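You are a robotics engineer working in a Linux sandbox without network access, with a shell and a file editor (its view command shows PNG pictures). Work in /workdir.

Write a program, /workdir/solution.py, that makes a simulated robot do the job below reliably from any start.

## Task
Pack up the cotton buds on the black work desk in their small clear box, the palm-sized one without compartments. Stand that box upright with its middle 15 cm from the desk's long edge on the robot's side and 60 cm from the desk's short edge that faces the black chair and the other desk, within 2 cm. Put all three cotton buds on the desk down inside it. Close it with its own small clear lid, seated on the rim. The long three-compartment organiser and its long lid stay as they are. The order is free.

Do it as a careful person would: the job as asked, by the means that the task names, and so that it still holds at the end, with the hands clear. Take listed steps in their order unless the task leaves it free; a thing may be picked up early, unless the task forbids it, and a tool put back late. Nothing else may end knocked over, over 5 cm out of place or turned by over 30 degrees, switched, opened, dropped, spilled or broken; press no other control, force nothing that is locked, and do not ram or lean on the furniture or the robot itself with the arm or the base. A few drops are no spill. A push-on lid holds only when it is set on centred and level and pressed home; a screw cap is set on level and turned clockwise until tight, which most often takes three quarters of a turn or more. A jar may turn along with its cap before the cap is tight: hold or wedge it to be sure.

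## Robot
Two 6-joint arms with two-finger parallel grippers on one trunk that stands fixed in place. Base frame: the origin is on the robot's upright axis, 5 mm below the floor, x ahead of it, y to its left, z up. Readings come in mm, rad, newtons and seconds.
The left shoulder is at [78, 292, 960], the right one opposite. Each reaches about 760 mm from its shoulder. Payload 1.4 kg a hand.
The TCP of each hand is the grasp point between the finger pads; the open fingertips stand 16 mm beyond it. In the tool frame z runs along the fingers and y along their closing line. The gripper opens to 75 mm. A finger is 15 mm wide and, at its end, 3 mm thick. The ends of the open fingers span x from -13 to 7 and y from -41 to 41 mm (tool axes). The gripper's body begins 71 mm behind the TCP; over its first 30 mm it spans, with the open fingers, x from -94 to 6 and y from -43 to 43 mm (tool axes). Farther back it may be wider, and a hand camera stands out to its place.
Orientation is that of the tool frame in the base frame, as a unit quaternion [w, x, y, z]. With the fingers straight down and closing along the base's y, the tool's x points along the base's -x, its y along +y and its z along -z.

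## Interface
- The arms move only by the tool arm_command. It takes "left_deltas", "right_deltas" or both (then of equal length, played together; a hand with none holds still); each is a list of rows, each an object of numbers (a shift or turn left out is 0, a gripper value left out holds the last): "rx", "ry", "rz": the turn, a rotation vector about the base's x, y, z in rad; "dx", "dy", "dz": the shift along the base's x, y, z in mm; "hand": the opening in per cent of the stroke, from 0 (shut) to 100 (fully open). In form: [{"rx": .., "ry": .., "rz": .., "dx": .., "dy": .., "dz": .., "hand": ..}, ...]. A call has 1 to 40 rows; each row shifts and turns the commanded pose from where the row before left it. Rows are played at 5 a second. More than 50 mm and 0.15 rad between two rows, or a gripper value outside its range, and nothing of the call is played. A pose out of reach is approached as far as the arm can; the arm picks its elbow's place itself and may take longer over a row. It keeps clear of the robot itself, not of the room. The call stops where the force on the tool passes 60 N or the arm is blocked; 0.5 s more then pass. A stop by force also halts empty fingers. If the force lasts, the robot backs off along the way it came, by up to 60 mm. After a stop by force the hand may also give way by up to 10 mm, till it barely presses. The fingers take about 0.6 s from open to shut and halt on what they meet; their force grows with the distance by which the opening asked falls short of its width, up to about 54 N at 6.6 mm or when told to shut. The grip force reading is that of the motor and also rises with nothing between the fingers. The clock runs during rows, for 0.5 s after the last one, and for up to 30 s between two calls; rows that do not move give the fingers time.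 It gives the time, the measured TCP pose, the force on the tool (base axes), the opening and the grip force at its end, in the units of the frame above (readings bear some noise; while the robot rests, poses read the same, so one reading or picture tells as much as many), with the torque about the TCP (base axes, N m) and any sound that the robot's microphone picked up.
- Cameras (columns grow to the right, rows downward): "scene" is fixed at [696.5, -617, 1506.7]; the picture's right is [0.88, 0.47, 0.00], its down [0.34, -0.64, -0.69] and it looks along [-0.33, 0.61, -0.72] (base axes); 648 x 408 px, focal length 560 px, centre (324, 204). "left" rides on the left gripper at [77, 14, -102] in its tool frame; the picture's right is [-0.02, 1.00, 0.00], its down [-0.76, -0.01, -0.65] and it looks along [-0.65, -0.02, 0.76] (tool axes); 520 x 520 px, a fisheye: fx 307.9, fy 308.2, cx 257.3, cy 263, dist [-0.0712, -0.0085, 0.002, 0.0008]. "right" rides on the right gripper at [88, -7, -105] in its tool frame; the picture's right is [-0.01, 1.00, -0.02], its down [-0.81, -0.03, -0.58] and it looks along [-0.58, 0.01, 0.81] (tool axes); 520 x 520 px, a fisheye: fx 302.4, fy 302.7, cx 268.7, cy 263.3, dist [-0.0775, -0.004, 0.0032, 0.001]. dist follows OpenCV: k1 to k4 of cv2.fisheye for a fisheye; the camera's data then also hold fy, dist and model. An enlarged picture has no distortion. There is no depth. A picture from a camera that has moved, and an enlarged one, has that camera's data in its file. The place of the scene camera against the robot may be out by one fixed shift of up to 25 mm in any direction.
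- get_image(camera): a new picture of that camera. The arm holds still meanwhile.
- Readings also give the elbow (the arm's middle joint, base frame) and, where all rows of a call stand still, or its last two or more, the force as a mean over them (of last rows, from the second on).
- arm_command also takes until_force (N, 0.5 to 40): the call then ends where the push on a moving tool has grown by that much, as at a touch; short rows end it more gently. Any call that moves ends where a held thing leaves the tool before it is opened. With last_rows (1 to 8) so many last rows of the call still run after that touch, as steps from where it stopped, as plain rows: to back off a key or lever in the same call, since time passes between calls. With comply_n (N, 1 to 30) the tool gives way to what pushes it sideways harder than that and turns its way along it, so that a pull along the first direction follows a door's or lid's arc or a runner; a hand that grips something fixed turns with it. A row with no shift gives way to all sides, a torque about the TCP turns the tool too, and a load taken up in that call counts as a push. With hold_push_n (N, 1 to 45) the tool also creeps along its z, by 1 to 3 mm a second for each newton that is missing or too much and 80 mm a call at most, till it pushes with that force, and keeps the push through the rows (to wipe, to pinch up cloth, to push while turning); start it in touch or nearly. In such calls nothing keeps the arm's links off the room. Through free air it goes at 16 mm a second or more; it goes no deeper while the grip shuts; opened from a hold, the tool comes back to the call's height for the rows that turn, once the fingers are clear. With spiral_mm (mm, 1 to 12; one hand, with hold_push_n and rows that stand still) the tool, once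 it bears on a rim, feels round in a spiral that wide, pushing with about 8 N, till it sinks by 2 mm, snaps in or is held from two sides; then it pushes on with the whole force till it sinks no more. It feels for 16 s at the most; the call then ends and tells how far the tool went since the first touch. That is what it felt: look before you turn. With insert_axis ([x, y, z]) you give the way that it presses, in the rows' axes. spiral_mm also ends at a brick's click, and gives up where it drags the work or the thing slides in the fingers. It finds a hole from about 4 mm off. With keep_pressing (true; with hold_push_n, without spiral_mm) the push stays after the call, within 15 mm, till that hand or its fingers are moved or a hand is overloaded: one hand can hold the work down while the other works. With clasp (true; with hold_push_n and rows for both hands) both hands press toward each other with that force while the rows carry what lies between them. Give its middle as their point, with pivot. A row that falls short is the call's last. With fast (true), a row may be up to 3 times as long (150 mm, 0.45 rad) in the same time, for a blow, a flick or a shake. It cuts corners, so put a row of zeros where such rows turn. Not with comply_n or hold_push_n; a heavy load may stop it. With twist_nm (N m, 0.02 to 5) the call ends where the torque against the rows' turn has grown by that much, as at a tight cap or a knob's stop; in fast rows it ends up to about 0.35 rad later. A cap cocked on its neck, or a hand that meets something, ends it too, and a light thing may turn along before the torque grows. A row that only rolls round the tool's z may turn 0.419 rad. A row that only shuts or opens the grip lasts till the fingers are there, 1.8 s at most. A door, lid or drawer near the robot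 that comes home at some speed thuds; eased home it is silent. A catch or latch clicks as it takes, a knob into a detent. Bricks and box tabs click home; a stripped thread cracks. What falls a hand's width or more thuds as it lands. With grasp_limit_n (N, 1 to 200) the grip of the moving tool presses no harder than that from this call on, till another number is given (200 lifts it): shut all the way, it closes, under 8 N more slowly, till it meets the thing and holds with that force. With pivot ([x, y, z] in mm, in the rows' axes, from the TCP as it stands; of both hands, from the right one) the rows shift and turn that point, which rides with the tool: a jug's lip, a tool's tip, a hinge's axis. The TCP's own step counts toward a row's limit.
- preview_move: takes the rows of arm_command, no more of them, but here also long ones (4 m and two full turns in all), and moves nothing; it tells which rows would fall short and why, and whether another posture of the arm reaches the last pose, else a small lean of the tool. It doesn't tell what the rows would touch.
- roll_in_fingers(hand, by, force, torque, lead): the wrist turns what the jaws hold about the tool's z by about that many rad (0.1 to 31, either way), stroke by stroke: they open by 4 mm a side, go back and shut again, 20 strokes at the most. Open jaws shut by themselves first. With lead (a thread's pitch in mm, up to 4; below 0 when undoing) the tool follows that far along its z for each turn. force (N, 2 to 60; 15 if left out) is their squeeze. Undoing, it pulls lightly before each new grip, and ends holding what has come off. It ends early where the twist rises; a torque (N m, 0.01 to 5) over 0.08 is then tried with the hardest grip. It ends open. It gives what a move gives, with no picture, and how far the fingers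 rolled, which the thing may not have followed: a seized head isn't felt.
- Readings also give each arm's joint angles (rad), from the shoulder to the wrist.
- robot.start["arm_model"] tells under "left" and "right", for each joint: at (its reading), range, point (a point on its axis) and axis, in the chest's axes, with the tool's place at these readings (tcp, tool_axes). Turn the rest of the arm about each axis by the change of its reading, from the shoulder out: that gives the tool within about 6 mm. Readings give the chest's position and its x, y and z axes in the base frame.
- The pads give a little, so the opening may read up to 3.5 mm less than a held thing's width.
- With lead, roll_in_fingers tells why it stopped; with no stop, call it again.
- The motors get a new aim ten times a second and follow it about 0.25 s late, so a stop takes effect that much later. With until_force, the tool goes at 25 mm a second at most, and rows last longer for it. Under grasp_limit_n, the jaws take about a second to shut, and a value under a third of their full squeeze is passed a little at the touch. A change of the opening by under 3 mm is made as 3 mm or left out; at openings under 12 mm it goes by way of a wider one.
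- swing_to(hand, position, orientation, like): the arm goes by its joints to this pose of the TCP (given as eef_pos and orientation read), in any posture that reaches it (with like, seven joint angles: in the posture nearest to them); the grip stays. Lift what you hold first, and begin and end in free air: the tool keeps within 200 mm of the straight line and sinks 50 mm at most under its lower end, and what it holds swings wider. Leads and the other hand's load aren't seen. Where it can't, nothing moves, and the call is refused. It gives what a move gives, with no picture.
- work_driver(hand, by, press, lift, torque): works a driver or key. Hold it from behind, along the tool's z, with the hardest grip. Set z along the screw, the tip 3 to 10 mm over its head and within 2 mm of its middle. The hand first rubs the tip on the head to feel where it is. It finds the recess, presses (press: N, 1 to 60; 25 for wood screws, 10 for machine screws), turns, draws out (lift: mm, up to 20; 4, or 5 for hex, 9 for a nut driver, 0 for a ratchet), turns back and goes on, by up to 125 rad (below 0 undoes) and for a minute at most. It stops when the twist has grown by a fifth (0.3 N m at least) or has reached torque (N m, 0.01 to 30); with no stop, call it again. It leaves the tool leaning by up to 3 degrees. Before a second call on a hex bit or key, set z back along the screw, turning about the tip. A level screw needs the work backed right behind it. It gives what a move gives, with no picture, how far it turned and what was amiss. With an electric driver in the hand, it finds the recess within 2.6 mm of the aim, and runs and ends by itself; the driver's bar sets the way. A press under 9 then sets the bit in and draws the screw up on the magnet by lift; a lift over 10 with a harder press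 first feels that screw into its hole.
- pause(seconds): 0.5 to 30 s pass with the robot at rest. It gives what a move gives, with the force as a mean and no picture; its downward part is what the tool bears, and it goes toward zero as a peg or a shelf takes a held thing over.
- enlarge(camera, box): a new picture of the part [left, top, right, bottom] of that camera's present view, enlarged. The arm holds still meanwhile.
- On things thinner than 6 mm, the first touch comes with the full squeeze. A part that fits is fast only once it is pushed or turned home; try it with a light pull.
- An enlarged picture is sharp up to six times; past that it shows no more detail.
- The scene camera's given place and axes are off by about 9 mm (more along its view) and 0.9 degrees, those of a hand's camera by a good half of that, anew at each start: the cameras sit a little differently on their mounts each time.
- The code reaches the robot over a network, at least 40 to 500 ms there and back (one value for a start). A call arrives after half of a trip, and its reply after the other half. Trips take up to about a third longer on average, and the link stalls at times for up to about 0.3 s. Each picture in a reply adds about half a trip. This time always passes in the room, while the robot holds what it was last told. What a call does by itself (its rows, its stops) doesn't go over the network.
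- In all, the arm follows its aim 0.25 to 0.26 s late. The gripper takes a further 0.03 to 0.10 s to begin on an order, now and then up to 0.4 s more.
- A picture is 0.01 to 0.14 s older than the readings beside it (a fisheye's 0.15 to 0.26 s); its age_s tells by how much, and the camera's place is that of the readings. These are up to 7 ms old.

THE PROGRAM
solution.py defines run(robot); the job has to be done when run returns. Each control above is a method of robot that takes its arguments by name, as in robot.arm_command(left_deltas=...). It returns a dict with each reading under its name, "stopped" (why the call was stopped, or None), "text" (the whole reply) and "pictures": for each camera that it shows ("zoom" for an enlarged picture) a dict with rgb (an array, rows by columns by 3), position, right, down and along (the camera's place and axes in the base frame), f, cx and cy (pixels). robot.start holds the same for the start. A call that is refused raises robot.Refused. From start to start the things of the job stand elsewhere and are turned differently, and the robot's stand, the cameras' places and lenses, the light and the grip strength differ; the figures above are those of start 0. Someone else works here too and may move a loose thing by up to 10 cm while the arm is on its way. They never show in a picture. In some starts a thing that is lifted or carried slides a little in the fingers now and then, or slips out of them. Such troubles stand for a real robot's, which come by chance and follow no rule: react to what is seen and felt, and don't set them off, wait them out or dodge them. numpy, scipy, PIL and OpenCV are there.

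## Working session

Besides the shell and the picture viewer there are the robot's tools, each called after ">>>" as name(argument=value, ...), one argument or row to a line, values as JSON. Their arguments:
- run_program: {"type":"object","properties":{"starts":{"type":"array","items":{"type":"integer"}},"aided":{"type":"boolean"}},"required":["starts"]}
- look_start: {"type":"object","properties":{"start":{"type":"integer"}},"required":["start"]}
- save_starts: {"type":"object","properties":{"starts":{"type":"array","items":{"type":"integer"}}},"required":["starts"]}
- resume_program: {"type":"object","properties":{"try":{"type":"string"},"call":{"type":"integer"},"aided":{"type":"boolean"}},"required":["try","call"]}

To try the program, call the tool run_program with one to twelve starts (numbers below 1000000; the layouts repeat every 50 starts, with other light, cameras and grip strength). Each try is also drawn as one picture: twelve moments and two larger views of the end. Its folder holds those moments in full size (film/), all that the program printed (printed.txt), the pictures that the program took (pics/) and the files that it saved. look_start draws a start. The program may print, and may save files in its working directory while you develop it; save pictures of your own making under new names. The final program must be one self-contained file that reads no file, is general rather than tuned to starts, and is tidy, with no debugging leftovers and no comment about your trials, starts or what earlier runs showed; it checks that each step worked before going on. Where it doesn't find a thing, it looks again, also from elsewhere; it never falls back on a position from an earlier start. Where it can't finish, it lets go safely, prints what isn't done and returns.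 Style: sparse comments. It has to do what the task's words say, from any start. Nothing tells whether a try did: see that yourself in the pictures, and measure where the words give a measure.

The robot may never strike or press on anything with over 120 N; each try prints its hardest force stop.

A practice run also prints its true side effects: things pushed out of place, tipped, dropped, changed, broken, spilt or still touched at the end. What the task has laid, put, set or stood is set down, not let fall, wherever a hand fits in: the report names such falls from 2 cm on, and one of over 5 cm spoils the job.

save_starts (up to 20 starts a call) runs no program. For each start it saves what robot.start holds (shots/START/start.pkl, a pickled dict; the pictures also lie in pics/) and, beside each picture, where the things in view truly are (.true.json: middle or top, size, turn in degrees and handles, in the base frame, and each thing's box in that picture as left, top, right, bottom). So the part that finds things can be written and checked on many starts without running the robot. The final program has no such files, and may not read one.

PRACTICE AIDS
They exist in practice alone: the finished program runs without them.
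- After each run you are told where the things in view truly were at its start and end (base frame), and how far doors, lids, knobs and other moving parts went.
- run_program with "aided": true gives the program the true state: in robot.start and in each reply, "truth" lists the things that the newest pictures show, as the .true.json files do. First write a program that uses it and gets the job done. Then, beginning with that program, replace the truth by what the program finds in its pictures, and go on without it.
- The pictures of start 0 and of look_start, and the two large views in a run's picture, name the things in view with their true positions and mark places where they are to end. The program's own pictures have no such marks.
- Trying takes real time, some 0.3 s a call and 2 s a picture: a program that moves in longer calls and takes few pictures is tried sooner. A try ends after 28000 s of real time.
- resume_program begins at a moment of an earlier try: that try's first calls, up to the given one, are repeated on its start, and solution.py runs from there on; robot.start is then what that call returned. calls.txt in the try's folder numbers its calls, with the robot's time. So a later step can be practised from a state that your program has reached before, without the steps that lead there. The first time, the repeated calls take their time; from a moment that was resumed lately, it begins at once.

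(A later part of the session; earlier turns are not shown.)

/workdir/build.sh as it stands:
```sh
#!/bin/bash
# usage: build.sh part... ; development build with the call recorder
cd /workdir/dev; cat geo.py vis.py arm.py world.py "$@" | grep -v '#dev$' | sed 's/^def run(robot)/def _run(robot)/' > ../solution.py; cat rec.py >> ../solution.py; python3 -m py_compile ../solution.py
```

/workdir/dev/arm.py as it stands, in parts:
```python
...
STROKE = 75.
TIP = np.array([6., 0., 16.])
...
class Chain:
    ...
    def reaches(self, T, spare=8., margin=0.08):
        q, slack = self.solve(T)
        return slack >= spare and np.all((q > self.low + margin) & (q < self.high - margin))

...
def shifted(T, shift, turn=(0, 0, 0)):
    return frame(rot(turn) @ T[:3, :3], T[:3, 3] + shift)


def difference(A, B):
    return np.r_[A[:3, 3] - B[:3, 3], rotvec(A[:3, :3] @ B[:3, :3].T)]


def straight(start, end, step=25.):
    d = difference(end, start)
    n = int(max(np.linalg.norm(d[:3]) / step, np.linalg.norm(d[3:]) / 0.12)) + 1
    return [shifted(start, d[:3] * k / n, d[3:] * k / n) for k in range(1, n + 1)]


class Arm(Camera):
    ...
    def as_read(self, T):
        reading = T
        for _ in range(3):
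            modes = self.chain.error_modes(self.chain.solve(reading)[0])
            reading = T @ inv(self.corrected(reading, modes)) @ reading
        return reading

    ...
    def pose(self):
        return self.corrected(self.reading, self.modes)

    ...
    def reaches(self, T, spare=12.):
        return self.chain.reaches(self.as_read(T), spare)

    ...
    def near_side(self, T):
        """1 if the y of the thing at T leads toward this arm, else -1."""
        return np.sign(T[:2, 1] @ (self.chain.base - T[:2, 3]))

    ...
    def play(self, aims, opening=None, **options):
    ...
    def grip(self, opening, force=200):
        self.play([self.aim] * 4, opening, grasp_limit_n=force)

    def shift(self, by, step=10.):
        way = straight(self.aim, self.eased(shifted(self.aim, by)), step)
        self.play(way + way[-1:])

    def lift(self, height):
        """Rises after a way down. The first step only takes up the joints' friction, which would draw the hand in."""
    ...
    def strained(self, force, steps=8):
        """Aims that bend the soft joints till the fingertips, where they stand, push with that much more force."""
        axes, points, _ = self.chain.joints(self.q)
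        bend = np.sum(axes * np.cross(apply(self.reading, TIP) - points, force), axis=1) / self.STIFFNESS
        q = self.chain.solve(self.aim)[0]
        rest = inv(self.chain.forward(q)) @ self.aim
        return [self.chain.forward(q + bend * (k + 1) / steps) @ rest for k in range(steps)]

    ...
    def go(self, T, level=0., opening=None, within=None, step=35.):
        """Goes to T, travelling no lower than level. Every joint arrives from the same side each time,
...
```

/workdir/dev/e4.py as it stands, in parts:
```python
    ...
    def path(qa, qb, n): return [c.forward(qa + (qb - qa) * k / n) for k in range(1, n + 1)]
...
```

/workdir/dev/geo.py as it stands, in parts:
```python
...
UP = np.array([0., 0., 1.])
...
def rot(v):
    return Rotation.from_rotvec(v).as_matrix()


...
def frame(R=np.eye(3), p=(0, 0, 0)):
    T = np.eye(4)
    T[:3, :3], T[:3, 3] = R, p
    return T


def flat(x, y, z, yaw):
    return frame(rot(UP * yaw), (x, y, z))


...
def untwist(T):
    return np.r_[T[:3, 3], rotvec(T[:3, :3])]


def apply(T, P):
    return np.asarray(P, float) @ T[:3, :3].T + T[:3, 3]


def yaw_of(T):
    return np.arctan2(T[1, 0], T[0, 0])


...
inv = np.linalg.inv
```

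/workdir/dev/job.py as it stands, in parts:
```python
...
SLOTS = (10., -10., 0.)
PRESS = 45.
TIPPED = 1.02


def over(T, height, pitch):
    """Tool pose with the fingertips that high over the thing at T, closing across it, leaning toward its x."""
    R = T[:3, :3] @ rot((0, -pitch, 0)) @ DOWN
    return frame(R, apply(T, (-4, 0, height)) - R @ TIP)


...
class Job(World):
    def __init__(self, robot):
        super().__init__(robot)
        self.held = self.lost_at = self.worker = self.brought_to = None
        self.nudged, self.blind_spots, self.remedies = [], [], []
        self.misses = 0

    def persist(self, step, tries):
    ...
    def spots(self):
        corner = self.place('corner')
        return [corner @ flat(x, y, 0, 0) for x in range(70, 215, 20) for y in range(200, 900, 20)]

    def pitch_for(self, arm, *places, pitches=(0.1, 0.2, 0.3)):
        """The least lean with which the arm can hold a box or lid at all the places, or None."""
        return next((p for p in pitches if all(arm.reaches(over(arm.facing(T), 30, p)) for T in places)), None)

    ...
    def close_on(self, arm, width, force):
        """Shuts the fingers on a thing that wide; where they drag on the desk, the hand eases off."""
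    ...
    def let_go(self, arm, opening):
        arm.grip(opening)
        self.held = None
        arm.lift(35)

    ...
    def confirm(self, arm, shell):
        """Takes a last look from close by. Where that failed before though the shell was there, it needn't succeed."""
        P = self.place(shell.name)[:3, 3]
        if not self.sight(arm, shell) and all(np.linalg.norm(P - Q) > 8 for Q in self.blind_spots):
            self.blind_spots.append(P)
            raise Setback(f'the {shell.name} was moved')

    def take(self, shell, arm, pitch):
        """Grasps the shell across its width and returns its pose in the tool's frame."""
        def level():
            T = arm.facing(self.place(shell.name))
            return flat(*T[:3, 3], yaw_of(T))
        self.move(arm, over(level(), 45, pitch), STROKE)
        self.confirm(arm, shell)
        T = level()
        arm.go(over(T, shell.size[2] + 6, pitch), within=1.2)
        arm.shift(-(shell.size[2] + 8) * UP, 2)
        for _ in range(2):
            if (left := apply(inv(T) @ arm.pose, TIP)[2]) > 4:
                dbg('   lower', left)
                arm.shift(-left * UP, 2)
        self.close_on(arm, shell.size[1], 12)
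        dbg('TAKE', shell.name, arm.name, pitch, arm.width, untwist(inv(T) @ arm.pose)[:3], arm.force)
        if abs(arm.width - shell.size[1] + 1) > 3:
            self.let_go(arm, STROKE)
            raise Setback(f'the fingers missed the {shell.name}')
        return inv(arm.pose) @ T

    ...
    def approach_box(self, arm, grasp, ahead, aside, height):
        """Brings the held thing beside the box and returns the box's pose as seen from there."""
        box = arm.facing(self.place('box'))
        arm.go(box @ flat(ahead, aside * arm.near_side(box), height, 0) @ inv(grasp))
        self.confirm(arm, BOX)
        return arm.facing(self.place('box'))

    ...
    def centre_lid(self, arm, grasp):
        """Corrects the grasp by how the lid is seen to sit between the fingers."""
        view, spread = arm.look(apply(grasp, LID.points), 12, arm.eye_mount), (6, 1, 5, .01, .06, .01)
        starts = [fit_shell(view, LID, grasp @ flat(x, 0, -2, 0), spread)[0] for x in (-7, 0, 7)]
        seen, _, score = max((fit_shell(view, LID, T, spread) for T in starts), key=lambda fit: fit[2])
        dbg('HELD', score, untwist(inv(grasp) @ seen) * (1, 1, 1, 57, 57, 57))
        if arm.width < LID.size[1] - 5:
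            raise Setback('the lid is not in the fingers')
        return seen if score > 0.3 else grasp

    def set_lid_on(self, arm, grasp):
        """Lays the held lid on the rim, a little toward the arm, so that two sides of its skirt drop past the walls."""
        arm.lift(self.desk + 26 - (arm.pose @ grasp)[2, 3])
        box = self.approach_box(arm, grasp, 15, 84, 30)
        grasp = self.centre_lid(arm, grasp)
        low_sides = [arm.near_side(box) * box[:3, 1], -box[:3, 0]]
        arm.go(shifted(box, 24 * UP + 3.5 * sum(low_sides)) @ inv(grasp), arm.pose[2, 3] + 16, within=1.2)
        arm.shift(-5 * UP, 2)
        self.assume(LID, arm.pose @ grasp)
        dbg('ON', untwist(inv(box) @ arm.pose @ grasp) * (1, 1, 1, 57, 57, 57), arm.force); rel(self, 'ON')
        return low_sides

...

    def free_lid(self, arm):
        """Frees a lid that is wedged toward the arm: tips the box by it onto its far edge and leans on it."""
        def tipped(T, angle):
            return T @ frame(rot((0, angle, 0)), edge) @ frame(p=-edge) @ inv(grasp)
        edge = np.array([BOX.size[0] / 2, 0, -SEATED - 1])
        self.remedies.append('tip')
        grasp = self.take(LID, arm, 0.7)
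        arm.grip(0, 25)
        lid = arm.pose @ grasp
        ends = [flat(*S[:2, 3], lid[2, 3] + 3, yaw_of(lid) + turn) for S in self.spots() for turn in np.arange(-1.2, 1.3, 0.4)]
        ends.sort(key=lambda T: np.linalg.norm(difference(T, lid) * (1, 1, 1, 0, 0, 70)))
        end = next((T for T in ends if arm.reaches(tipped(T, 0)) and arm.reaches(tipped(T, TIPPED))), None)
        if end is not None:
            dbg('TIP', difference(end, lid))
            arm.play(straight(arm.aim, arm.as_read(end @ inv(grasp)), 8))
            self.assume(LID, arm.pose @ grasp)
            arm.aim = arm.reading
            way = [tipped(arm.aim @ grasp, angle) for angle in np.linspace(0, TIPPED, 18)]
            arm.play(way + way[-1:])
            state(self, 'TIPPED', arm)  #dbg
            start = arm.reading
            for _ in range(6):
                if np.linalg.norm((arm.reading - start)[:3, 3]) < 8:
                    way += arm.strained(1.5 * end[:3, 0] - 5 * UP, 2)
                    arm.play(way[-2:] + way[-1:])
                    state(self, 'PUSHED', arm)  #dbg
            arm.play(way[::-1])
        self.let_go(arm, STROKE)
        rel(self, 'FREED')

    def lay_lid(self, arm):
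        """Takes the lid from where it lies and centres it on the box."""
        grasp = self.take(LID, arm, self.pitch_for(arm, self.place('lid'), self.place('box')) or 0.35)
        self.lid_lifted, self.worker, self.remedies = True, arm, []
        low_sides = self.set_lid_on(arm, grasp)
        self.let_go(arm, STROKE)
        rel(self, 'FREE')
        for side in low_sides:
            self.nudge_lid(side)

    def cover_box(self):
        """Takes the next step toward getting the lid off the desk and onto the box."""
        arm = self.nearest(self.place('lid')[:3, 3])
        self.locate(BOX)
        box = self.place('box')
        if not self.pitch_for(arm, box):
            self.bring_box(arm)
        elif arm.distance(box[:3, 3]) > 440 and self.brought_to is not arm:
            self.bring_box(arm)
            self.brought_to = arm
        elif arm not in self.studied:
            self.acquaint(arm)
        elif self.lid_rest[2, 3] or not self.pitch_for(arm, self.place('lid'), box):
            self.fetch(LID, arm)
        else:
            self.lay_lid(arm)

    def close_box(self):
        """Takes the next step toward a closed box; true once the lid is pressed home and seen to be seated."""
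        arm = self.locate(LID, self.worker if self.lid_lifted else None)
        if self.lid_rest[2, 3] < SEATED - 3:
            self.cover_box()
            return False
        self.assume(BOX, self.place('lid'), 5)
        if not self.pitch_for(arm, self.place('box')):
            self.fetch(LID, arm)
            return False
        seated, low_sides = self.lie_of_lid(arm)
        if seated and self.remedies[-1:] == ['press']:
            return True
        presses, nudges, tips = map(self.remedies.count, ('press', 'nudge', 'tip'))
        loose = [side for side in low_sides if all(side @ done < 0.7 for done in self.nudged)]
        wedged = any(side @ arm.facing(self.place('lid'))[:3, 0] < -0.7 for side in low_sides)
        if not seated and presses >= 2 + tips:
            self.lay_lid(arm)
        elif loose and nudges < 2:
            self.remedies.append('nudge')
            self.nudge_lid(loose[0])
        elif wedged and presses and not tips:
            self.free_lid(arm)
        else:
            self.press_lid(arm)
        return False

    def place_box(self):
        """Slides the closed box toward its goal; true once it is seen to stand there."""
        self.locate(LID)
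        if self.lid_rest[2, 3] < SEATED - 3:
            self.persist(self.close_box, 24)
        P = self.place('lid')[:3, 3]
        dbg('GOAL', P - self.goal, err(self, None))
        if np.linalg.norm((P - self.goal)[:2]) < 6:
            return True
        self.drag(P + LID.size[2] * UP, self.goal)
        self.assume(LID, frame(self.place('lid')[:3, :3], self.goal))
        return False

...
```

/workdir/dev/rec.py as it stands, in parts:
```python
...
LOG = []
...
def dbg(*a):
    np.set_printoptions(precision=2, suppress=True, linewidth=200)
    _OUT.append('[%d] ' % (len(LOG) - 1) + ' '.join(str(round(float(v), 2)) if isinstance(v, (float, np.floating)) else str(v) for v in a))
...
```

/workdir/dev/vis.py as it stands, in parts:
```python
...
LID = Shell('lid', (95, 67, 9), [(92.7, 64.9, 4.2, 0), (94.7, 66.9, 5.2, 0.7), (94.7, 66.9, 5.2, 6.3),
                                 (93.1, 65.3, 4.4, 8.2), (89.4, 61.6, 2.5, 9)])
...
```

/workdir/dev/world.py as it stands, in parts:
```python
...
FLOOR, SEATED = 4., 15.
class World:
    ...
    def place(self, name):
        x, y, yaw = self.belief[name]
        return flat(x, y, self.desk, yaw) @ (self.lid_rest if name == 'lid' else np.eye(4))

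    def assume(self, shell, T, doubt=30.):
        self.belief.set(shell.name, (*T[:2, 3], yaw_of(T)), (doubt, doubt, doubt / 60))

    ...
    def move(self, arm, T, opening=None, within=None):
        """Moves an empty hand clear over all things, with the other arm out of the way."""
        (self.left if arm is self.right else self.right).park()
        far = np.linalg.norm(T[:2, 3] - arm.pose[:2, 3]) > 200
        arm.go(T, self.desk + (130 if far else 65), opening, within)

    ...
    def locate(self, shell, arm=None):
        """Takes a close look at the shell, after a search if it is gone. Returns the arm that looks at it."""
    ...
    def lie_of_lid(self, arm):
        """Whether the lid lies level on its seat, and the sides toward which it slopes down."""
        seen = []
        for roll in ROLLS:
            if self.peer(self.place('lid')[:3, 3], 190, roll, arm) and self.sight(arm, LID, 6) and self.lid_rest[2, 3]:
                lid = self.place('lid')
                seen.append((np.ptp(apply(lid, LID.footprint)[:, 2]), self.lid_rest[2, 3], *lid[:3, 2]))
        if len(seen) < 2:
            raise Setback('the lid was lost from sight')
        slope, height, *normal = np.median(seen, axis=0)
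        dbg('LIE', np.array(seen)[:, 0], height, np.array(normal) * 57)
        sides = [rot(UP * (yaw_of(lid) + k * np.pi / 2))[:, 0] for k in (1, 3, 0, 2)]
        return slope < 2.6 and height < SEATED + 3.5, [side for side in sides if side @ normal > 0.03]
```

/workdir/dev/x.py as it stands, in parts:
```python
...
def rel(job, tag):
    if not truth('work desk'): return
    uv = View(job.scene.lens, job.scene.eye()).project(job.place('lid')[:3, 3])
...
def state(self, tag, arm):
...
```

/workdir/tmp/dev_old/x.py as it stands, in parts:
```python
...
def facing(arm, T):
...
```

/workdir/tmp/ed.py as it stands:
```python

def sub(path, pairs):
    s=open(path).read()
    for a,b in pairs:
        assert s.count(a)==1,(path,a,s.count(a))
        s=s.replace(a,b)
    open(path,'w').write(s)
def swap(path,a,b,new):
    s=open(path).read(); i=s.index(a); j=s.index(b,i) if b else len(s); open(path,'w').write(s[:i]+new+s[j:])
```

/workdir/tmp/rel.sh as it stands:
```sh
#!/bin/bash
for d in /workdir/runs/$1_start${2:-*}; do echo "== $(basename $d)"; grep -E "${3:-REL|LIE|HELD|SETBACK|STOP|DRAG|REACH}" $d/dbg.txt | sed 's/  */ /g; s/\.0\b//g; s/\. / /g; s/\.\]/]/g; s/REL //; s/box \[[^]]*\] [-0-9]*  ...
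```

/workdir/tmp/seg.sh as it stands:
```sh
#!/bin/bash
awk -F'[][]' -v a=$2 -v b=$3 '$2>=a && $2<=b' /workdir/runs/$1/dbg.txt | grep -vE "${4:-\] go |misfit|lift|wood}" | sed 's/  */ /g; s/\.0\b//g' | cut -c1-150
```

```bash
cd /workdir && python3 - <<'E'
import sys; sys.path.insert(0,'tmp')
from ed import *
swap('dev/job.py',"    def set_lid_on","    def cover_box",'''    def lay_lid(self, arm):
        """Lays the lid on the rim, a little toward the arm, so that two sides of its skirt drop past the walls."""
        grasp = self.take(LID, arm, self.pitch_for(arm, self.place('lid'), self.place('box')) or 0.35)
        self.lid_lifted, self.worker, self.remedies = True, arm, 0
        arm.lift(max(12, self.desk + 26 - (arm.pose @ grasp)[2, 3]))
        box = self.approach_box(arm, grasp, 15, 84, 30)
        grasp = self.centre_lid(arm, grasp)
        arm.go(box @ flat(-3.5, 3.5 * arm.near_side(box), 24, 0) @ inv(grasp), arm.pose[2, 3] + 16, within=1.2)
        arm.shift(-5 * UP, 2)
        self.assume(LID, arm.pose @ grasp)
        dbg('ON', untwist(inv(box) @ arm.pose @ grasp) * (1, 1, 1, 57, 57, 57), arm.force)
        self.let_go(arm, STROKE)
        rel(self, 'FREE')
        self.nudge_lid(-box[:3, 0])

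    def nudge_lid(self, side):
        """Pushes the lid from that side till its skirt bears on the wall, which centres it.
        The push is brisk, so that the light box stays behind for that long."""
        lid = self.place('lid')
        P = np.r_[lid[:2, 3], self.desk + 11] + side * (LID.size[:2] @ abs(side @ lid[:3, :2]) / 2 + 70)
        self.pressed = False
        for arm, pitch in product(sorted(self.arms, key=lambda arm: arm is not self.worker), np.arange(0.1, 0.65, 0.1)):
            across = arm.facing(flat(*P, np.arctan2(side[0], -side[1])))
            R = rot(0.25 * np.cross(UP, side)) @ over(across, 0, pitch)[:3, :3]
            start = frame(R, P - R @ TIP)
            if arm.reaches(start) and arm.reaches(shifted(start, -110 * side)):
                self.move(arm, start, 0, within=2.5)
                self.assume(LID, shifted(lid, -42 * side))
                arm.play([shifted(arm.aim, -way * side) for way in (55, 110, 110)], fast=True)
                dbg('   pushed', arm.name, pitch, apply(arm.pose, TIP)[2] - self.desk)
                arm.shift(22 * side + 8 * UP, 5)
                arm.shift(40 * UP)
                rel(self, 'NUDGE')
                return
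        dbg('NUDGE unreachable')

    def squeeze_lid(self, arm, side):
        """Centres a lid that sticks toward that long side: the hand leans, so that one finger bears on the lid
        and the other on the foot of the opposite wall."""
        box = arm.facing(self.place('box'))
        T = shifted(box, 1.5 * side + 10 * UP, 0.24 * np.cross(side, UP))
        self.move(arm, over(T, 32, self.pitch_for(arm, T) or 0.35), STROKE, within=1.5)
        arm.shift(-38 * T[:3, 2], 2)
        try:
            arm.grip(0, 40)
            dbg('SQUEEZE', arm.width)
        finally:
            arm.grip(STROKE)
        arm.shift(40 * T[:3, 2])
        rel(self, 'SQUEEZED')

    def press_lid(self, arm):
        lid = arm.facing(self.place('lid'))
        T = flat(*lid[:2, 3], self.desk, yaw_of(lid))
        self.move(arm, over(T, 38, self.pitch_for(arm, T) or 0.45), 30, within=2)
        arm.shift(-18 * UP, 4)
        way = [arm.aim] + arm.strained(-PRESS * UP)
        self.pressed = True
        with suppress(Setback):
            arm.play(way + way[-1:] * 2 + way[::-1])
        dbg('PRESS', untwist(inv(T) @ arm.pose)[:3], arm.force)
        arm.lift(25)
        rel(self, 'PRESSED')

''')
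swap('dev/job.py',"        seated, low_sides = self.lie_of_lid(arm)","    def place_box",'''        seated, low_ends, low_sides = self.lie_of_lid(arm)
        if seated and self.pressed:
            return True
        self.remedies += 1
        if not seated and (self.remedies > 6 or not low_ends + low_sides):
            self.lay_lid(arm)
        elif low_ends and low_sides:
            self.nudge_lid(*low_ends)
        else:
            if low_sides and self.pressed and self.remedies % 2:
                self.squeeze_lid(arm, *low_sides)
            elif not seated:
                self.nudge_lid(*low_ends, *low_sides)
            self.press_lid(self.locate(LID, arm))
        return False

''')
sub('dev/job.py',[("TIPPED = 1.02\n",""),
("""        self.nudged, self.blind_spots, self.remedies = [], [], []
        self.misses = 0
""","""        self.blind_spots, self.pressed = [], False
        self.misses = self.remedies = 0
""")])
swap('dev/world.py',"        sides = [rot(UP * (yaw_of(lid)",None,'''        ends, sides = ([d for d in (axis, -axis) if d @ normal > 0.03] for axis in rot(UP * yaw_of(lid)).T[:2])
        return slope < 2.6 and height < SEATED + 3.5 and not ends + sides, ends, sides
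''')
sub('dev/world.py',[("and the sides toward which it slopes down.","and the ends and long sides toward which it slopes down.")])
E
cat dev/e15.py; ./build.sh x.py job.py e15.py
cat > tmp/chain.sh <<'E'
#!/bin/bash
bash /workdir/tmp/rel.sh $1 "${2:-*}" "REL|SETBACK|unreach" | cut -c1-70 | awk '/^==/{printf "\n%s ", $2; next} {gsub(/^\[[0-9]*\] /,""); sub(/ belief.*/,""); sub(/ lid \[/," ["); sub(/tilt /,"t"); printf "| %s ", $0}'; echo
E
```

```text
def _run(robot):
    job = Job(robot)
    try:
        job.persist(job.survey, 3)
        job.find_buds(3)
        job.persist(lambda: job.pitch_for(job.left, job.place('box')) or job.bring_box(job.left), 4)
        job.persist(job.close_box, 6)
    except GiveUp as reason:
        print('Not done:', reason)
    job.put_back()
    for arm in job.arms:
        arm.park()
    verdict(job)
```

>>> run_program(
  starts=[21,71,121,171,51,54,63,64],
  aided=true,
)

```text
start 21: the program ran to its end; ended at 505 s after 178 calls; force stops 0; side effects: none; picture: runs/055_start21/film.png
truly, at the start (base frame, mm): cotton bud box middle [442.0, -271.0, 768.0], turned -5.0 degrees; work desk top [699.0, 34.0, 758.0], turned -93.0 degrees; cotton bud middle [409.0, 229.0, 760.0], turned 145.0 degrees; cotton bud middle [368.0, -177.0, 760.0], turned -118.0 degrees; cotton bud middle [576.0, 229.0, 760.0], turned 117.0 degrees; cotton bud box lid middle [631.0, 31.0, 762.0], turned -153.0 degrees; nail sticker sheet middle [689.0, -331.0, 758.0], its own corners [[664.0, -376.0, 758.0], [725.0, -367.0, 758.0], [714.0, -286.0, 758.0], [653.0, -295.0, 758.0]], 100% lying open
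truly, at the end (base frame, mm): cotton bud box middle [490.0, -232.0, 768.0], turned -2.0 degrees; work desk top [699.0, 34.0, 758.0], turned -93.0 degrees; cotton bud middle [409.0, 229.0, 760.0], turned 145.0 degrees; cotton bud middle [368.0, -177.0, 760.0], turned -118.0 degrees; cotton bud middle [576.0, 229.0, 760.0], turned 117.0 degrees; cotton bud box lid middle [494.0, -241.0, 782.0], turned 169.0 degrees; sixty second key middle [682.0, 490.0, 848.0], slid to -0.0 (shut 0.0, open 2.0); practice tile middle [639.0, 346.0, 763.0], turned -40.0 degrees; thirty second key middle [687.0, 573.0, 848.0], slid to -0.0 (shut 0.0, open 2.0)
truly, parts that move: sixty second key slides from 0 (shut) to 2 (open) mm: -0 at the start, -0 to -0 on the way, -0 at the end; thirty second key slides from 0 (shut) to 2 (open) mm: -0 at the start, -0 to -0 on the way, -0 at the end
Not done: it took too many tries
VERDICT goal [  -3. -270.] buds 0 lid [ 4. -9. 14.] 7 setbacks 0 sets 1 presses 0

start 71: the program ran to its end; ended at 373 s after 147 calls; force stops 0; side effects: none; picture: runs/055_start71/film.png
truly, at the start (base frame, mm): cotton bud box middle [442.0, -271.0, 768.0], turned -5.0 degrees; work desk top [699.0, 34.0, 758.0], turned -93.0 degrees; cotton bud middle [409.0, 229.0, 760.0], turned 145.0 degrees; cotton bud middle [368.0, -177.0, 760.0], turned -118.0 degrees; cotton bud middle [576.0, 229.0, 760.0], turned 117.0 degrees; cotton bud box lid middle [631.0, 31.0, 762.0], turned -153.0 degrees
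truly, at the end (base frame, mm): cotton bud box middle [444.0, 18.0, 768.0], turned -3.0 degrees; work desk top [699.0, 34.0, 758.0], turned -93.0 degrees; cotton bud middle [409.0, 229.0, 760.0], turned 145.0 degrees; cotton bud middle [368.0, -177.0, 760.0], turned -118.0 degrees; cotton bud middle [576.0, 229.0, 760.0], turned 117.0 degrees; cotton bud box lid middle [445.0, 18.0, 777.0], turned 177.0 degrees; sixty second key middle [682.0, 490.0, 848.0], slid to -0.0 (shut 0.0, open 2.0); practice tile middle [639.0, 346.0, 763.0], turned -40.0 degrees; thirty second key middle [687.0, 573.0, 848.0], slid to -0.0 (shut 0.0, open 2.0)
truly, parts that move: sixty second key slides from 0 (shut) to 2 (open) mm: -0 at the start, -0 to -0 on the way, -0 at the end; thirty second key slides from 0 (shut) to 2 (open) mm: -0 at the start, -0 to -0 on the way, -0 at the end
VERDICT goal [-49. -20.] buds 0 lid [1. 0. 9.] 0 setbacks 0 sets 1 presses 1

start 121: the program ran to its end; ended at 509 s after 192 calls; force stops 0; side effects: none; picture: runs/055_start121/film.png
truly, at the start (base frame, mm): cotton bud box middle [442.0, -271.0, 768.0], turned -5.0 degrees; work desk top [699.0, 34.0, 758.0], turned -93.0 degrees; cotton bud middle [409.0, 229.0, 760.0], turned 145.0 degrees; cotton bud middle [368.0, -177.0, 760.0], turned -118.0 degrees; cotton bud middle [576.0, 229.0, 760.0], turned 117.0 degrees; cotton bud box lid middle [631.0, 31.0, 762.0], turned -153.0 degrees
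truly, at the end (base frame, mm): cotton bud box middle [493.0, -251.0, 768.0], turned -3.0 degrees; work desk top [699.0, 34.0, 758.0], turned -93.0 degrees; cotton bud middle [409.0, 229.0, 760.0], turned 145.0 degrees; cotton bud middle [368.0, -177.0, 760.0], turned -118.0 degrees; cotton bud middle [576.0, 229.0, 760.0], turned 117.0 degrees; cotton bud box lid middle [494.0, -254.0, 780.0], turned 177.0 degrees; sixty second key middle [682.0, 490.0, 848.0], slid to -0.0 (shut 0.0, open 2.0); practice tile middle [639.0, 346.0, 763.0], turned -40.0 degrees
truly, parts that move: sixty second key slides from 0 (shut) to 2 (open) mm: -0 at the start, -0 to -0 on the way, -0 at the end; thirty second key slides from 0 (shut) to 2 (open) mm: -0 at the start, -0 to -0 on the way, -0 at the end
Not done: it took too many tries
VERDICT goal [   0. -289.] buds 0 lid [ 1. -3. 12.] 5 setbacks 0 sets 1 presses 0

start 171: the program ran to its end; ended at 537 s after 194 calls; force stops 0; side effects: none; picture: runs/055_start171/film.png
truly, at the start (base frame, mm): cotton bud box middle [442.0, -271.0, 768.0], turned -5.0 degrees; work desk top [699.0, 34.0, 758.0], turned -93.0 degrees; cotton bud middle [409.0, 229.0, 760.0], turned 145.0 degrees; cotton bud middle [368.0, -177.0, 760.0], turned -118.0 degrees; cotton bud middle [576.0, 229.0, 760.0], turned 117.0 degrees; cotton bud box lid middle [631.0, 31.0, 762.0], turned -153.0 degrees; nail sticker sheet middle [689.0, -331.0, 758.0], its own corners [[664.0, -376.0, 758.0], [725.0, -367.0, 758.0], [714.0, -286.0, 758.0], [653.0, -295.0, 758.0]], 100% lying open
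truly, at the end (base frame, mm): cotton bud box middle [491.0, -247.0, 768.0], turned -2.0 degrees; work desk top [699.0, 34.0, 758.0], turned -93.0 degrees; cotton bud middle [409.0, 229.0, 760.0], turned 145.0 degrees; cotton bud middle [368.0, -177.0, 760.0], turned -118.0 degrees; cotton bud middle [576.0, 229.0, 760.0], turned 117.0 degrees; cotton bud box lid middle [491.0, -253.0, 779.0], turned 178.0 degrees; sixty second key middle [682.0, 490.0, 848.0], slid to -0.0 (shut 0.0, open 2.0); practice tile middle [639.0, 346.0, 763.0], turned -40.0 degrees
truly, parts that move: sixty second key slides from 0 (shut) to 2 (open) mm: -0 at the start, -0 to -0 on the way, -0 at the end; thirty second key slides from 0 (shut) to 2 (open) mm: -0 at the start, -0 to -0 on the way, -0 at the end
Not done: it took too many tries
VERDICT goal [  -2. -285.] buds 0 lid [ 0. -6. 11.] 5 setbacks 0 sets 1 presses 0

start 51: the program ran to its end; ended at 435 s after 161 calls; force stops 1, the hardest at 88 N; side effects: none; picture: runs/055_start51/film.png
truly, at the start (base frame, mm): cotton bud box middle [401.0, -124.0, 768.0], turned -3.0 degrees; work desk top [652.0, 47.0, 758.0], turned -91.0 degrees; cotton bud middle [428.0, 196.0, 760.0], turned -139.0 degrees; cotton bud middle [357.0, -3.0, 760.0], turned 64.0 degrees; cotton bud middle [586.0, 70.0, 760.0], turned 91.0 degrees; cotton bud box lid middle [582.0, -150.0, 763.0], turned 29.0 degrees; practice tile middle [559.0, 397.0, 763.0], turned -18.0 degrees
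truly, at the end (base frame, mm): cotton bud box middle [393.0, -67.0, 768.0], turned -9.0 degrees; work desk top [652.0, 47.0, 758.0], turned -91.0 degrees; cotton bud middle [428.0, 196.0, 760.0], turned -139.0 degrees; cotton bud middle [357.0, -3.0, 760.0], turned 64.0 degrees; cotton bud middle [586.0, 70.0, 760.0], turned 91.0 degrees; cotton bud box lid middle [388.0, -103.0, 792.0], turned -7.0 degrees; practice tile middle [559.0, 397.0, 763.0], turned -18.0 degrees; sixty second key middle [616.0, 502.0, 848.0], slid to -0.0 (shut 0.0, open 2.0); thirty second key middle [617.0, 586.0, 848.0], slid to -0.0 (shut 0.0, open 2.0); nail lamp middle [651.0, 544.0, 803.0], turned -91.0 degrees
truly, parts that move: sixty second key slides from 0 (shut) to 2 (open) mm: -0 at the start, -0 to -0 on the way, -0 at the end; thirty second key slides from 0 (shut) to 2 (open) mm: -0 at the start, -0 to -0 on the way, -0 at the end
Not done: stopped in row 7 (right hand): the force on the tool passed its limit at 88 N (the readings are from after the stop); the commanded pose is now the measured one
VERDICT goal [ -53. -111.] buds 0 lid [ -5. -36.  24.] 90 setbacks 2 sets 1 presses 1

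start 54: the program ran to its end; ended at 428 s after 167 calls; force stops 0; side effects: none; picture: runs/055_start54/film.png
truly, at the start (base frame, mm): cotton bud box middle [416.0, -318.0, 758.0], turned -1.0 degrees; work desk top [682.0, 13.0, 748.0], turned -94.0 degrees; cotton bud middle [376.0, 94.0, 750.0], turned 142.0 degrees; cotton bud middle [397.0, -155.0, 750.0], turned -81.0 degrees; cotton bud middle [591.0, 96.0, 750.0], turned 161.0 degrees; cotton bud box lid middle [589.0, -108.0, 752.0], turned 150.0 degrees; nail sticker sheet middle [668.0, -352.0, 748.0], its own corners [[643.0, -396.0, 748.0], [704.0, -388.0, 748.0], [694.0, -307.0, 748.0], [632.0, -315.0, 748.0]], 100% lying open; practice tile middle [638.0, 315.0, 753.0], turned -51.0 degrees
truly, at the end (base frame, mm): cotton bud box middle [509.0, -57.0, 758.0], turned -3.0 degrees; work desk top [682.0, 13.0, 748.0], turned -94.0 degrees; cotton bud middle [376.0, 94.0, 750.0], turned 142.0 degrees; cotton bud middle [397.0, -155.0, 750.0], turned -81.0 degrees; cotton bud middle [591.0, 96.0, 750.0], turned 161.0 degrees; cotton bud box lid middle [510.0, -57.0, 767.0], turned 177.0 degrees; sixty second key middle [671.0, 469.0, 838.0], slid to -0.0 (shut 0.0, open 2.0); thirty second key middle [676.0, 553.0, 838.0], slid to -0.0 (shut 0.0, open 2.0); practice tile middle [638.0, 315.0, 753.0], turned -51.0 degrees
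truly, parts that move: sixty second key slides from 0 (shut) to 2 (open) mm: -0 at the start, -0 to -0 on the way, -0 at the end; thirty second key slides from 0 (shut) to 2 (open) mm: -0 at the start, -0 to -0 on the way, -0 at the end
VERDICT goal [ 33. -78.] buds 0 lid [1. 0. 9.] 0 setbacks 1 sets 1 presses 1

start 63: the program ran to its end; ended at 297 s after 118 calls; force stops 0; side effects: none; picture: runs/055_start63/film.png
truly, at the start (base frame, mm): cotton bud box middle [376.0, -102.0, 759.0], turned 0.0 degrees; work desk top [659.0, 67.0, 749.0], turned -91.0 degrees; cotton bud middle [460.0, 134.0, 751.0], turned -8.0 degrees; cotton bud middle [363.0, 76.0, 751.0], turned -82.0 degrees; cotton bud middle [529.0, 321.0, 751.0], turned -154.0 degrees; cotton bud box lid middle [521.0, -116.0, 753.0], turned -32.0 degrees; practice tile middle [566.0, 402.0, 754.0], turned -25.0 degrees
truly, at the end (base frame, mm): cotton bud box middle [415.0, -63.0, 759.0], turned -1.0 degrees; work desk top [659.0, 67.0, 749.0], turned -91.0 degrees; cotton bud middle [460.0, 134.0, 751.0], turned -8.0 degrees; cotton bud middle [363.0, 76.0, 751.0], turned -82.0 degrees; cotton bud middle [529.0, 321.0, 751.0], turned -154.0 degrees; cotton bud box lid middle [415.0, -63.0, 769.0], turned -1.0 degrees; practice tile middle [566.0, 402.0, 754.0], turned -25.0 degrees; sixty second key middle [626.0, 522.0, 839.0], slid to -0.0 (shut 0.0, open 2.0); thirty second key middle [627.0, 606.0, 839.0], slid to -0.0 (shut 0.0, open 2.0); nail lamp middle [660.0, 563.0, 794.0], turned -91.0 degrees
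truly, parts that move: sixty second key slides from 0 (shut) to 2 (open) mm: -0 at the start, -0 to -0 on the way, -0 at the end; thirty second key slides from 0 (shut) to 2 (open) mm: -0 at the start, -0 to -0 on the way, -0 at the end
VERDICT goal [ -38. -127.] buds 0 lid [ 0.  0. 10.] 0 setbacks 1 sets 1 presses 1

start 64: the program ran to its end; ended at 557 s after 183 calls; force stops 0; side effects: none; picture: runs/055_start64/film.png
truly, at the start (base frame, mm): cotton bud box middle [402.0, -243.0, 768.0], turned 0.0 degrees; work desk top [736.0, 21.0, 758.0], turned -95.0 degrees; cotton bud middle [602.0, 231.0, 760.0], turned 131.0 degrees; cotton bud middle [432.0, -44.0, 760.0], turned 15.0 degrees; cotton bud middle [568.0, 172.0, 760.0], turned -10.0 degrees; cotton bud box lid middle [676.0, -178.0, 762.0], turned -117.0 degrees
truly, at the end (base frame, mm): cotton bud box middle [502.0, -154.0, 768.0], turned -5.0 degrees; work desk top [736.0, 21.0, 758.0], turned -95.0 degrees; cotton bud middle [602.0, 231.0, 760.0], turned 131.0 degrees; cotton bud middle [432.0, -44.0, 760.0], turned 15.0 degrees; cotton bud middle [568.0, 172.0, 760.0], turned -10.0 degrees; cotton bud box lid middle [502.0, -154.0, 777.0], turned 175.0 degrees
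truly, parts that move: sixty second key slides from 0 (shut) to 2 (open) mm: -0 at the start, -0 to -0 on the way, -0 at the end; thirty second key slides from 0 (shut) to 2 (open) mm: -0 at the start, -0 to -0 on the way, -0 at the end
Not done: it took too many tries
VERDICT goal [ -28. -186.] buds 0 lid [0. 0. 9.] 0 setbacks 0 sets 1 presses 1
```

```bash
cd /workdir && bash tmp/chain.sh 055
```

```text
055_start121 | FREE [-4 -3 14] 0 t6 [14 34] | NUDGE [ 1 -3 12] 0 t5 [14 29] 
055_start171 | FREE [-3 -5 14] 0 t6 [14 34] | NUDGE [ 0 -6 11] 0 t5 [14 29] 
055_start21 | FREE [-4 -3 14] 0 t6 [14 34] | NUDGE [ 4 -9 14] -9 t7 [13 34] 
055_start51 | FREE [-4 -4 14] 0 t6 [14 35] | NUDGE [ 2 -10 14] -7 t7 [13 34] | NUDGE [ -3 -11 12] -1 t6 [14 30] | SETBACK the lid was moved | NUDGE [ -2 -12 12] -1 t6 [14 30] | PRESSED [ -2 -11 12] -1 t6 [14 29] | SETBACK stopped in row 7 (right hand): the force on the tool pas 
055_start54 | SETBACK stopped in row 7 (right hand): the held thing left the to | FREE [-3 -4 14] 0 t6 [14 34] | NUDGE [ 0 -5 11] 0 t5 [14 29] | NUDGE [ 0 0 11] 0 t2 [15 27] | PRESSED [1 0 9] 0 t0 [15 24] 
055_start63 | SETBACK the lid was moved | FREE [-5 -5 14] 0 t6 [14 34] | NUDGE [ 1 -6 12] 0 t5 [14 29] | NUDGE [ 0 0 11] 0 t3 [15 27] | PRESSED [ 0 0 10] 0 t0 [15 24] 
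055_start64 | FREE [-4 -5 14] 0 t6 [14 34] | NUDGE [-1 -5 11] 0 t5 [14 29] | NUDGE [ 0 0 12] 0 t3 [16 28] | PRESSED [0 0 9] 0 t0 [15 24] 
055_start71 | FREE [-4 3 14] 0 t6 [14 34] | NUDGE [ 1 5 11] 0 t5 [14 29] | NUDGE [ 0 0 11] 0 t4 [15 28] | PRESSED [1 0 9] 0 t0 [15 24] 
```

```bash
cd /workdir && sed -i 's/job.close_box, 6/job.close_box, 24/' dev/e15.py; bash tmp/seg.sh 055_start51 95 165 "\] go |wood|fit |rival|rim|misfit|moved [0-9]|lift" | cut -c1-140
```

```text
[97] REL FREE box [383, -119] 0 lid [-4. -4. 14.] 0 tilt 6 [14. 35.] belief [-2. -0.]
[99] pushed right 0.1 6.49
[102] REL NUDGE box [415, -119] 1 lid [ 2. -10. 14.] -7 tilt 7 [13. 34.] belief [2. 5.]
[104] see right lid 0.7 [-4.3 -5.42] [18.56 5.99 2.89]
[106] see right lid 0.7 [0.09 0.31] [18.78 5.89 2.92]
[108] see right lid 0.73 [-0.89 -0.47] [18.49 5.5 3.09]
[110] see right lid 0.64 [ 0.22 -0.88] [18. 7.02 2.01]
[110] LIE [11.77 11.59 11.58] 18.49 [ 2.26 -6.16 56.62]
[112] pushed right 0.6 3.76
[115] REL NUDGE box [381, -109] -12 lid [ -3. -11. 12.] -1 tilt 6 [14. 30.] belief [-5. -6.]
[117] see right lid 0.63 [ 6.21 20.29] [-3.03 -0.52 -0.96]
[119] see right box NOT
[121] see right box 0.61 [-34.44 18.98] [-0.11 0.66 0.4 ]
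[123] see right lid 0.62 [ 4.24 -4.74] [-1.13 0.14 0.04]
[123] SETBACK the lid was moved
[125] see right lid 0.71 [ -2.23 -14.77] [16.45 6.02 -0.7 ]
[127] see right lid 0.67 [-0.37 -0.02] [17.07 5.57 -0.49]
[129] see right lid 0.62 [-2.33 0.33] [25.68 6.71 -2.14]
[131] see right lid 0.73 [ 1.97 -1.25] [16.24 6.44 -1.11]
[131] LIE [ 7.37 11.43 9.41] 17.07 [-2.49 -6.03 56.63]
[133] pushed right 0.1 7.22
[136] REL NUDGE box [388, -74] -10 lid [ -2. -12. 12.] -1 tilt 6 [14. 30.] belief [-1. 5.]
[138] see right lid 0.67 [-0.73 -5.1 ] [15.87 5.35 -1.34]
[141] PRESS [ 0.39 1.36 44.65] [ 1.7 -0.7 5.8]
[143] REL PRESSED box [388, -74] -10 lid [ -2. -11. 12.] -1 tilt 6 [14. 29.] belief [-2. -1.]
[145] see right lid 0.64 [ 1.06 15.5 ] [-5.05 0.51 -1.02]
[147] see right box NOT
[149] see right box 0.65 [12.63 35.24] [-4.13 2.4 -1.78]
[151] see right lid 0.57 [12.45 -6.24] [0.48 0.14 0.38]
[158] lower 17.96
[159] STOP stopped in row 7 (right hand): the force on the tool passed its limit at 88 N (the readings are from after the stop); the command
[159] SETBACK stopped in row 7 (right hand): the force on the tool passed its limit at 88 N (the readings are from after the stop); the comm
```

```bash
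cd /workdir && cp dev/job.py dev/job55.py && python3 - <<'E'
import sys; sys.path.insert(0,'tmp')
from ed import *
swap('dev/job.py',"    def squeeze_lid","    def press_lid",'''    def free_lid(self, arm):
        """Frees a lid that is wedged toward the arm: tips the box by it onto its far edge and leans on it."""
        def tipped(T, angle):
            return T @ frame(rot((0, angle, 0)), FAR_EDGE) @ frame(p=-FAR_EDGE) @ inv(grasp)
        grasp = self.take(LID, arm, 0.7)
        arm.grip(0, 25)
        lid = arm.pose @ grasp
        ends = [shifted(frame(lid[:3, :3], S[:3, 3]), 20 * UP, turn * UP)
                for S in self.spots() for turn in np.arange(-1.2, 1.3, 0.4)]
        ends.sort(key=lambda T: np.linalg.norm(difference(T, lid) * (1, 1, 1, 0, 0, 70)))
        end = next((T for T in ends if arm.reaches(tipped(T, 0)) and arm.reaches(tipped(T, TIPPED))), None)
        if end is not None:
            dbg('TIP', difference(end, lid))
            arm.play(straight(arm.aim, arm.as_read(end @ inv(grasp)), 8))
            self.assume(LID, arm.pose @ grasp)
            arm.aim = arm.reading
            way = [tipped(arm.aim @ grasp, angle) for angle in np.linspace(0, TIPPED, 18)]
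            arm.play(way + way[-1:])
            state(self, 'TIPPED', arm)  #dbg
            start = arm.pose
            for _ in range(9):
                if (arm.pose - start)[:3, 3] @ end[:3, 0] < 7 and arm.force[2] < 35:
                    way += arm.strained(1.3 * end[:3, 0] - 5 * UP, 2)
                    arm.play(way[-2:] + way[-1:])
                    state(self, 'PUSHED', arm)  #dbg
            arm.play(way[::-1])
        self.let_go(arm, STROKE)
        rel(self, 'FREED')

''')
swap('dev/job.py',"        self.remedies += 1\n","    def place_box",'''        self.remedies += 1
        wedged = not low_sides and any(end @ arm.facing(self.place('lid'))[:3, 0] < 0 for end in low_ends)
        if not seated and (self.remedies % 3 == 0 or not low_ends + low_sides):
            self.lay_lid(arm)
        elif low_ends and low_sides:
            self.nudge_lid(*(low_sides if self.remedies % 3 == 1 else low_ends))
        else:
            if wedged and self.remedies > 3 and self.remedies % 3 == 1:
                self.free_lid(arm)
            elif not seated:
                self.nudge_lid(*low_ends, *low_sides)
            self.press_lid(self.locate(LID, arm))
        return False

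''')
swap('dev/job.py',"        def level():","        self.close_on(arm, shell.size[1], 12)",'''        self.move(arm, over(arm.facing(self.place(shell.name)), 45, pitch), STROKE)
        self.confirm(arm, shell)
        T = arm.facing(self.place(shell.name))
        arm.go(over(T, shell.size[2] + 6, pitch), within=1.2)
        arm.shift(-(shell.size[2] + (8 if T[2, 3] < self.desk + 1 else 4)) * UP, 2)
        if (left := apply(inv(T) @ arm.pose, TIP)[2]) > 4 and arm.force[2] < 7:
            dbg('   lower', left)
            arm.shift(-min(left, 9) * UP, 2)
''')
sub('dev/job.py',[("PRESS = 45.\n","PRESS = 45.\nFAR_EDGE, TIPPED = np.array([43., 0., -19.]), 1.02\n"),
("        self.lid_lifted, self.worker, self.remedies = True, arm, 0\n","        self.lid_lifted, self.worker = True, arm\n"),
("        self.nudge_lid(-box[:3, 0])\n","        self.remedies = 0\n        self.nudge_lid(arm.near_side(box) * box[:3, 1])\n"),
])
sub('dev/world.py',[("key=lambda fit: fit[2])\n        rest","key=lambda fit: fit[2] + 0.15 * (fit[0][2, 3] > self.desk + 12))\n        rest")])
E
cat > dev/e24.py <<'E'
_N = int(open('/workdir/resume.txt').read().split()[1])
for _n in ('lay_lid', 'take', 'close_box'):
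    def _f(self, *a, _o=getattr(Old, _n), _w=getattr(Job, _n)):
        return (_o if len(LOG) < _N else _w)(self, *a)
    setattr(Job, _n, _f)
E
echo "055_start51 115" > resume.txt; ./build.sh x.py job55.py old.py job.py e15.py e24.py
```

```text
(no output)
```

>>> resume_program(
  try="055_start51",
  call=115,
  aided=true,
)

```text
start 51: the program ran to its end; ended at 1422 s after 388 calls; force stops 0; side effects: none; picture: runs/056_start51/film.png
truly, at the start (base frame, mm): cotton bud box middle [401.0, -124.0, 768.0], turned -3.0 degrees; work desk top [652.0, 47.0, 758.0], turned -91.0 degrees; cotton bud middle [428.0, 196.0, 760.0], turned -139.0 degrees; cotton bud middle [357.0, -3.0, 760.0], turned 64.0 degrees; cotton bud middle [586.0, 70.0, 760.0], turned 91.0 degrees; cotton bud box lid middle [582.0, -150.0, 763.0], turned 29.0 degrees; practice tile middle [559.0, 397.0, 763.0], turned -18.0 degrees
truly, at the end (base frame, mm): cotton bud box middle [443.0, 55.0, 768.0], turned 12.0 degrees; work desk top [652.0, 47.0, 758.0], turned -91.0 degrees; cotton bud middle [428.0, 207.0, 760.0], turned -157.0 degrees; cotton bud middle [348.0, 42.0, 760.0], turned 88.0 degrees; cotton bud middle [586.0, 70.0, 760.0], turned 91.0 degrees; cotton bud box lid middle [446.0, 44.0, 780.0], turned 12.0 degrees; practice tile middle [559.0, 397.0, 763.0], turned -18.0 degrees; sixty second key middle [616.0, 502.0, 848.0], slid to -0.0 (shut 0.0, open 2.0); thirty second key middle [617.0, 586.0, 848.0], slid to -0.0 (shut 0.0, open 2.0); nail lamp middle [651.0, 544.0, 803.0], turned -91.0 degrees
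truly, parts that move: sixty second key slides from 0 (shut) to 2 (open) mm: -0 at the start, -0 to -0 on the way, -0 at the end; thirty second key slides from 0 (shut) to 2 (open) mm: -0 at the start, -0 to -0 on the way, -0 at the end
Not done: the box was moved
VERDICT goal [-3. 11.] buds 0 lid [  3. -11.  12.] 6 setbacks 6 sets 1 presses 10
```

```bash
cd /workdir && bash tmp/seg.sh 056_start51 115 300 "\] go |wood|rival|rim|misfit|moved [0-9]|lift|fit " | cut -c1-120 | head -70
```

```text
[115] REL NUDGE box [381, -109] -12 lid [ -3. -11. 12.] -1 tilt 6 [14. 30.] belief [-5. -6.]
[117] see right lid 0.64 [3.35 5.29] [16.59 4.88 -0.35]
[119] see right lid 0.7 [0.3 0.07] [16.62 5.52 -0.49]
[121] see right lid 0.64 [-2.39 0.1 ] [24.86 6.89 -2.06]
[123] see right lid 0.75 [ 1.58 -0.69] [15.97 6.52 -1.04]
[123] LIE [ 7.29 11.5 9.37] 16.62 [-2.44 -6.12 56.62]
[125] pushed right 0.1 7.84
[128] REL NUDGE box [388, -73] -8 lid [ -1. -11. 12.] 0 tilt 6 [14. 30.] belief [-2. 4.]
[130] see right lid 0.68 [ 0.21 -4.02] [15.92 5.3 -1.38]
[133] PRESS [ 0.27 0.79 44.33] [-1.6 -1.7 7.4]
[135] REL PRESSED box [388, -72] -8 lid [ -1. -12. 12.] 0 tilt 6 [14. 29.] belief [-2. -0.]
[137] see right lid 0.67 [0.14 0.38] [15.71 4.93 -1.6 ]
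[139] see right lid 0.72 [-0.11 0.1 ] [16.49 5.66 -0.69]
[141] see right lid 0.63 [-2.48 -0.41] [24.97 6.13 -1.69]
[143] see right lid 0.74 [ 1.97 -0.94] [16.25 6.68 -0.66]
[143] LIE [ 7.79 10. 8.94] 16.49 [-1.63 -5.79 56.65]
[145] see right lid 0.61 [-3.44 2.05] [27.64 -0.81 -0.73]
[148] TAKE lid right 0.1 22.1 [ 0.62 2.54 18.46] [1.3 1.2 2.1]
[150] SETBACK the fingers missed the lid
[152] see right lid 0.67 [ 1.9 -18.27] [16.06 5.69 -0.9 ]
[154] see right lid 0.71 [-0.03 0.6 ] [16.72 5.82 -0.36]
[156] see right lid 0.64 [-2.75 -0.65] [25.92 5.89 -1.33]
[158] see right lid 0.75 [ 1.93 -0.64] [16.18 6.82 -0.77]
[158] LIE [7.44 9.14 9.28] 16.72 [-1.82 -5.68 56.68]
[160] pushed right 0.1 6.64
[163] REL NUDGE box [393, -54] -9 lid [ -2. -11. 12.] 0 tilt 6 [14. 30.] belief [-2. 5.]
[165] see right lid 0.6 [ 1.33 -4.62] [16.03 5.23 -1.41]
[168] PRESS [ 0.33 1.92 44.77] [-1.3 -1.5 5.6]
[170] REL PRESSED box [393, -53] -9 lid [ -2. -12. 12.] 0 tilt 6 [14. 29.] belief [-1. -0.]
[172] see right lid 0.49 [0.75 5.05] [16.53 4.67 -1.38]
[174] see right lid 0.65 [-0.75 -4.81] [16.37 5.78 -0.59]
[176] see right lid 0.62 [-2.46 -0.12] [25.51 6.77 -1.11]
[178] see right lid 0.7 [ 1.55 -0.5 ] [16.19 6.99 -0.75]
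[178] LIE [7.78 9.78 9.46] 16.37 [-1.86 -6.48 56.59]
[180] pushed right 0.1 7.5
[183] REL NUDGE box [397, -17] -6 lid [ -1. -12. 12.] -1 tilt 6 [14. 30.] belief [-0. 5.]
[185] see right lid 0.6 [-0.13 -4.44] [16.84 4.87 -1.56]
[189] PRESS [-1.33 2.17 44.77] [5.6 2.8 5.3]
[191] REL PRESSED box [397, -17] -7 lid [ -1. -11. 12.] 0 tilt 6 [14. 29.] belief [-0. -0.]
[193] see right lid 0.64 [-5.66 1.72] [26.7 5.21 -1.07]
[195] see right lid 0.67 [ 5.32 -1.21] [17.3 5.66 -0.72]
[197] see right lid 0.65 [-2.88 -0.37] [26.17 6.4 -1.18]
[199] see right lid 0.69 [ 1.76 -0.88] [16.63 7.12 -0.71]
[199] LIE [7.83 9.48 9.53] 17.3 [-1.59 -6.18 56.63]
[201] see right lid 0.58 [-4.02 1.8 ] [27.51 -1.2 -0.3 ]
[204] TAKE lid right 0.1 19.8 [ 1.35 0.79 18.6 ] [-0.5 0.2 3.4]
[206] SETBACK the fingers missed the lid
[208] see right lid 0.69 [ 3.11 -21.14] [16.5 5.9 -0.79]
[210] see right lid 0.69 [0.01 0.23] [17.27 5.7 -0.52]
[212] see right lid 0.62 [-2.82 -0.24] [26.09 6.6 -1.63]
[214] see right lid 0.75 [ 1.63 -0.82] [16.46 7.18 -0.67]
[214] LIE [ 7.56 10.45 9.54] 17.27 [-1.57 -6.31 56.6 ]
[216] pushed right 0.1 7.82
[219] REL NUDGE box [399, 0] -4 lid [ -1. -12. 12.] -1 tilt 6 [14. 30.] belief [-1. 4.]
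[221] see right lid 0.62 [-1.12 -3.95] [22.86 4.83 7.3 ]
[224] PRESS [ 0.59 2.93 44.67] [2.1 0.2 6.4]
[226] REL PRESSED box [399, 0] -4 lid [ -1. -11. 12.] -1 tilt 6 [14. 29.] belief [-2. -1.]
[228] see right lid 0.62 [-0.21 0.45] [23.01 5.1 7.18]
[230] see right lid 0.62 [ 0.12 -0.23] [23.29 5.24 7.42]
[232] see right lid 0.63 [-2.47 -0.47] [27.63 2.34 -0.72]
[234] see right lid 0.68 [ 2.1 -0.58] [16.78 7.18 -0.66]
[234] LIE [18.45 3.94 9.52] 23.29 [-0.93 -5.84 56.54]
[236] pushed right 0.1 7.39
[239] REL NUDGE box [399, 36] -1 lid [ -1. -11. 12.] -1 tilt 6 [14. 30.] belief [1. 4.]
[241] see right lid 0.69 [-7.42 -4.5 ] [24.53 4.94 -0.89]
[244] PRESS [ 0.65 3.01 44.69] [-0.8 -2.4 4.3]
[246] REL PRESSED box [399, 37] -1 lid [ -1. -11. 12.] -1 tilt 6 [14. 29.] belief [-6. -1.]
[248] see right lid 0.69 [1.13 1.57] [24.7 5.54 -0.1 ]
[250] see right lid 0.66 [0.17 0.52] [25.59 5.8 -0.58]
[252] see right lid 0.68 [ 2.96 -1.12] [17.4 5.6 0.78]
```

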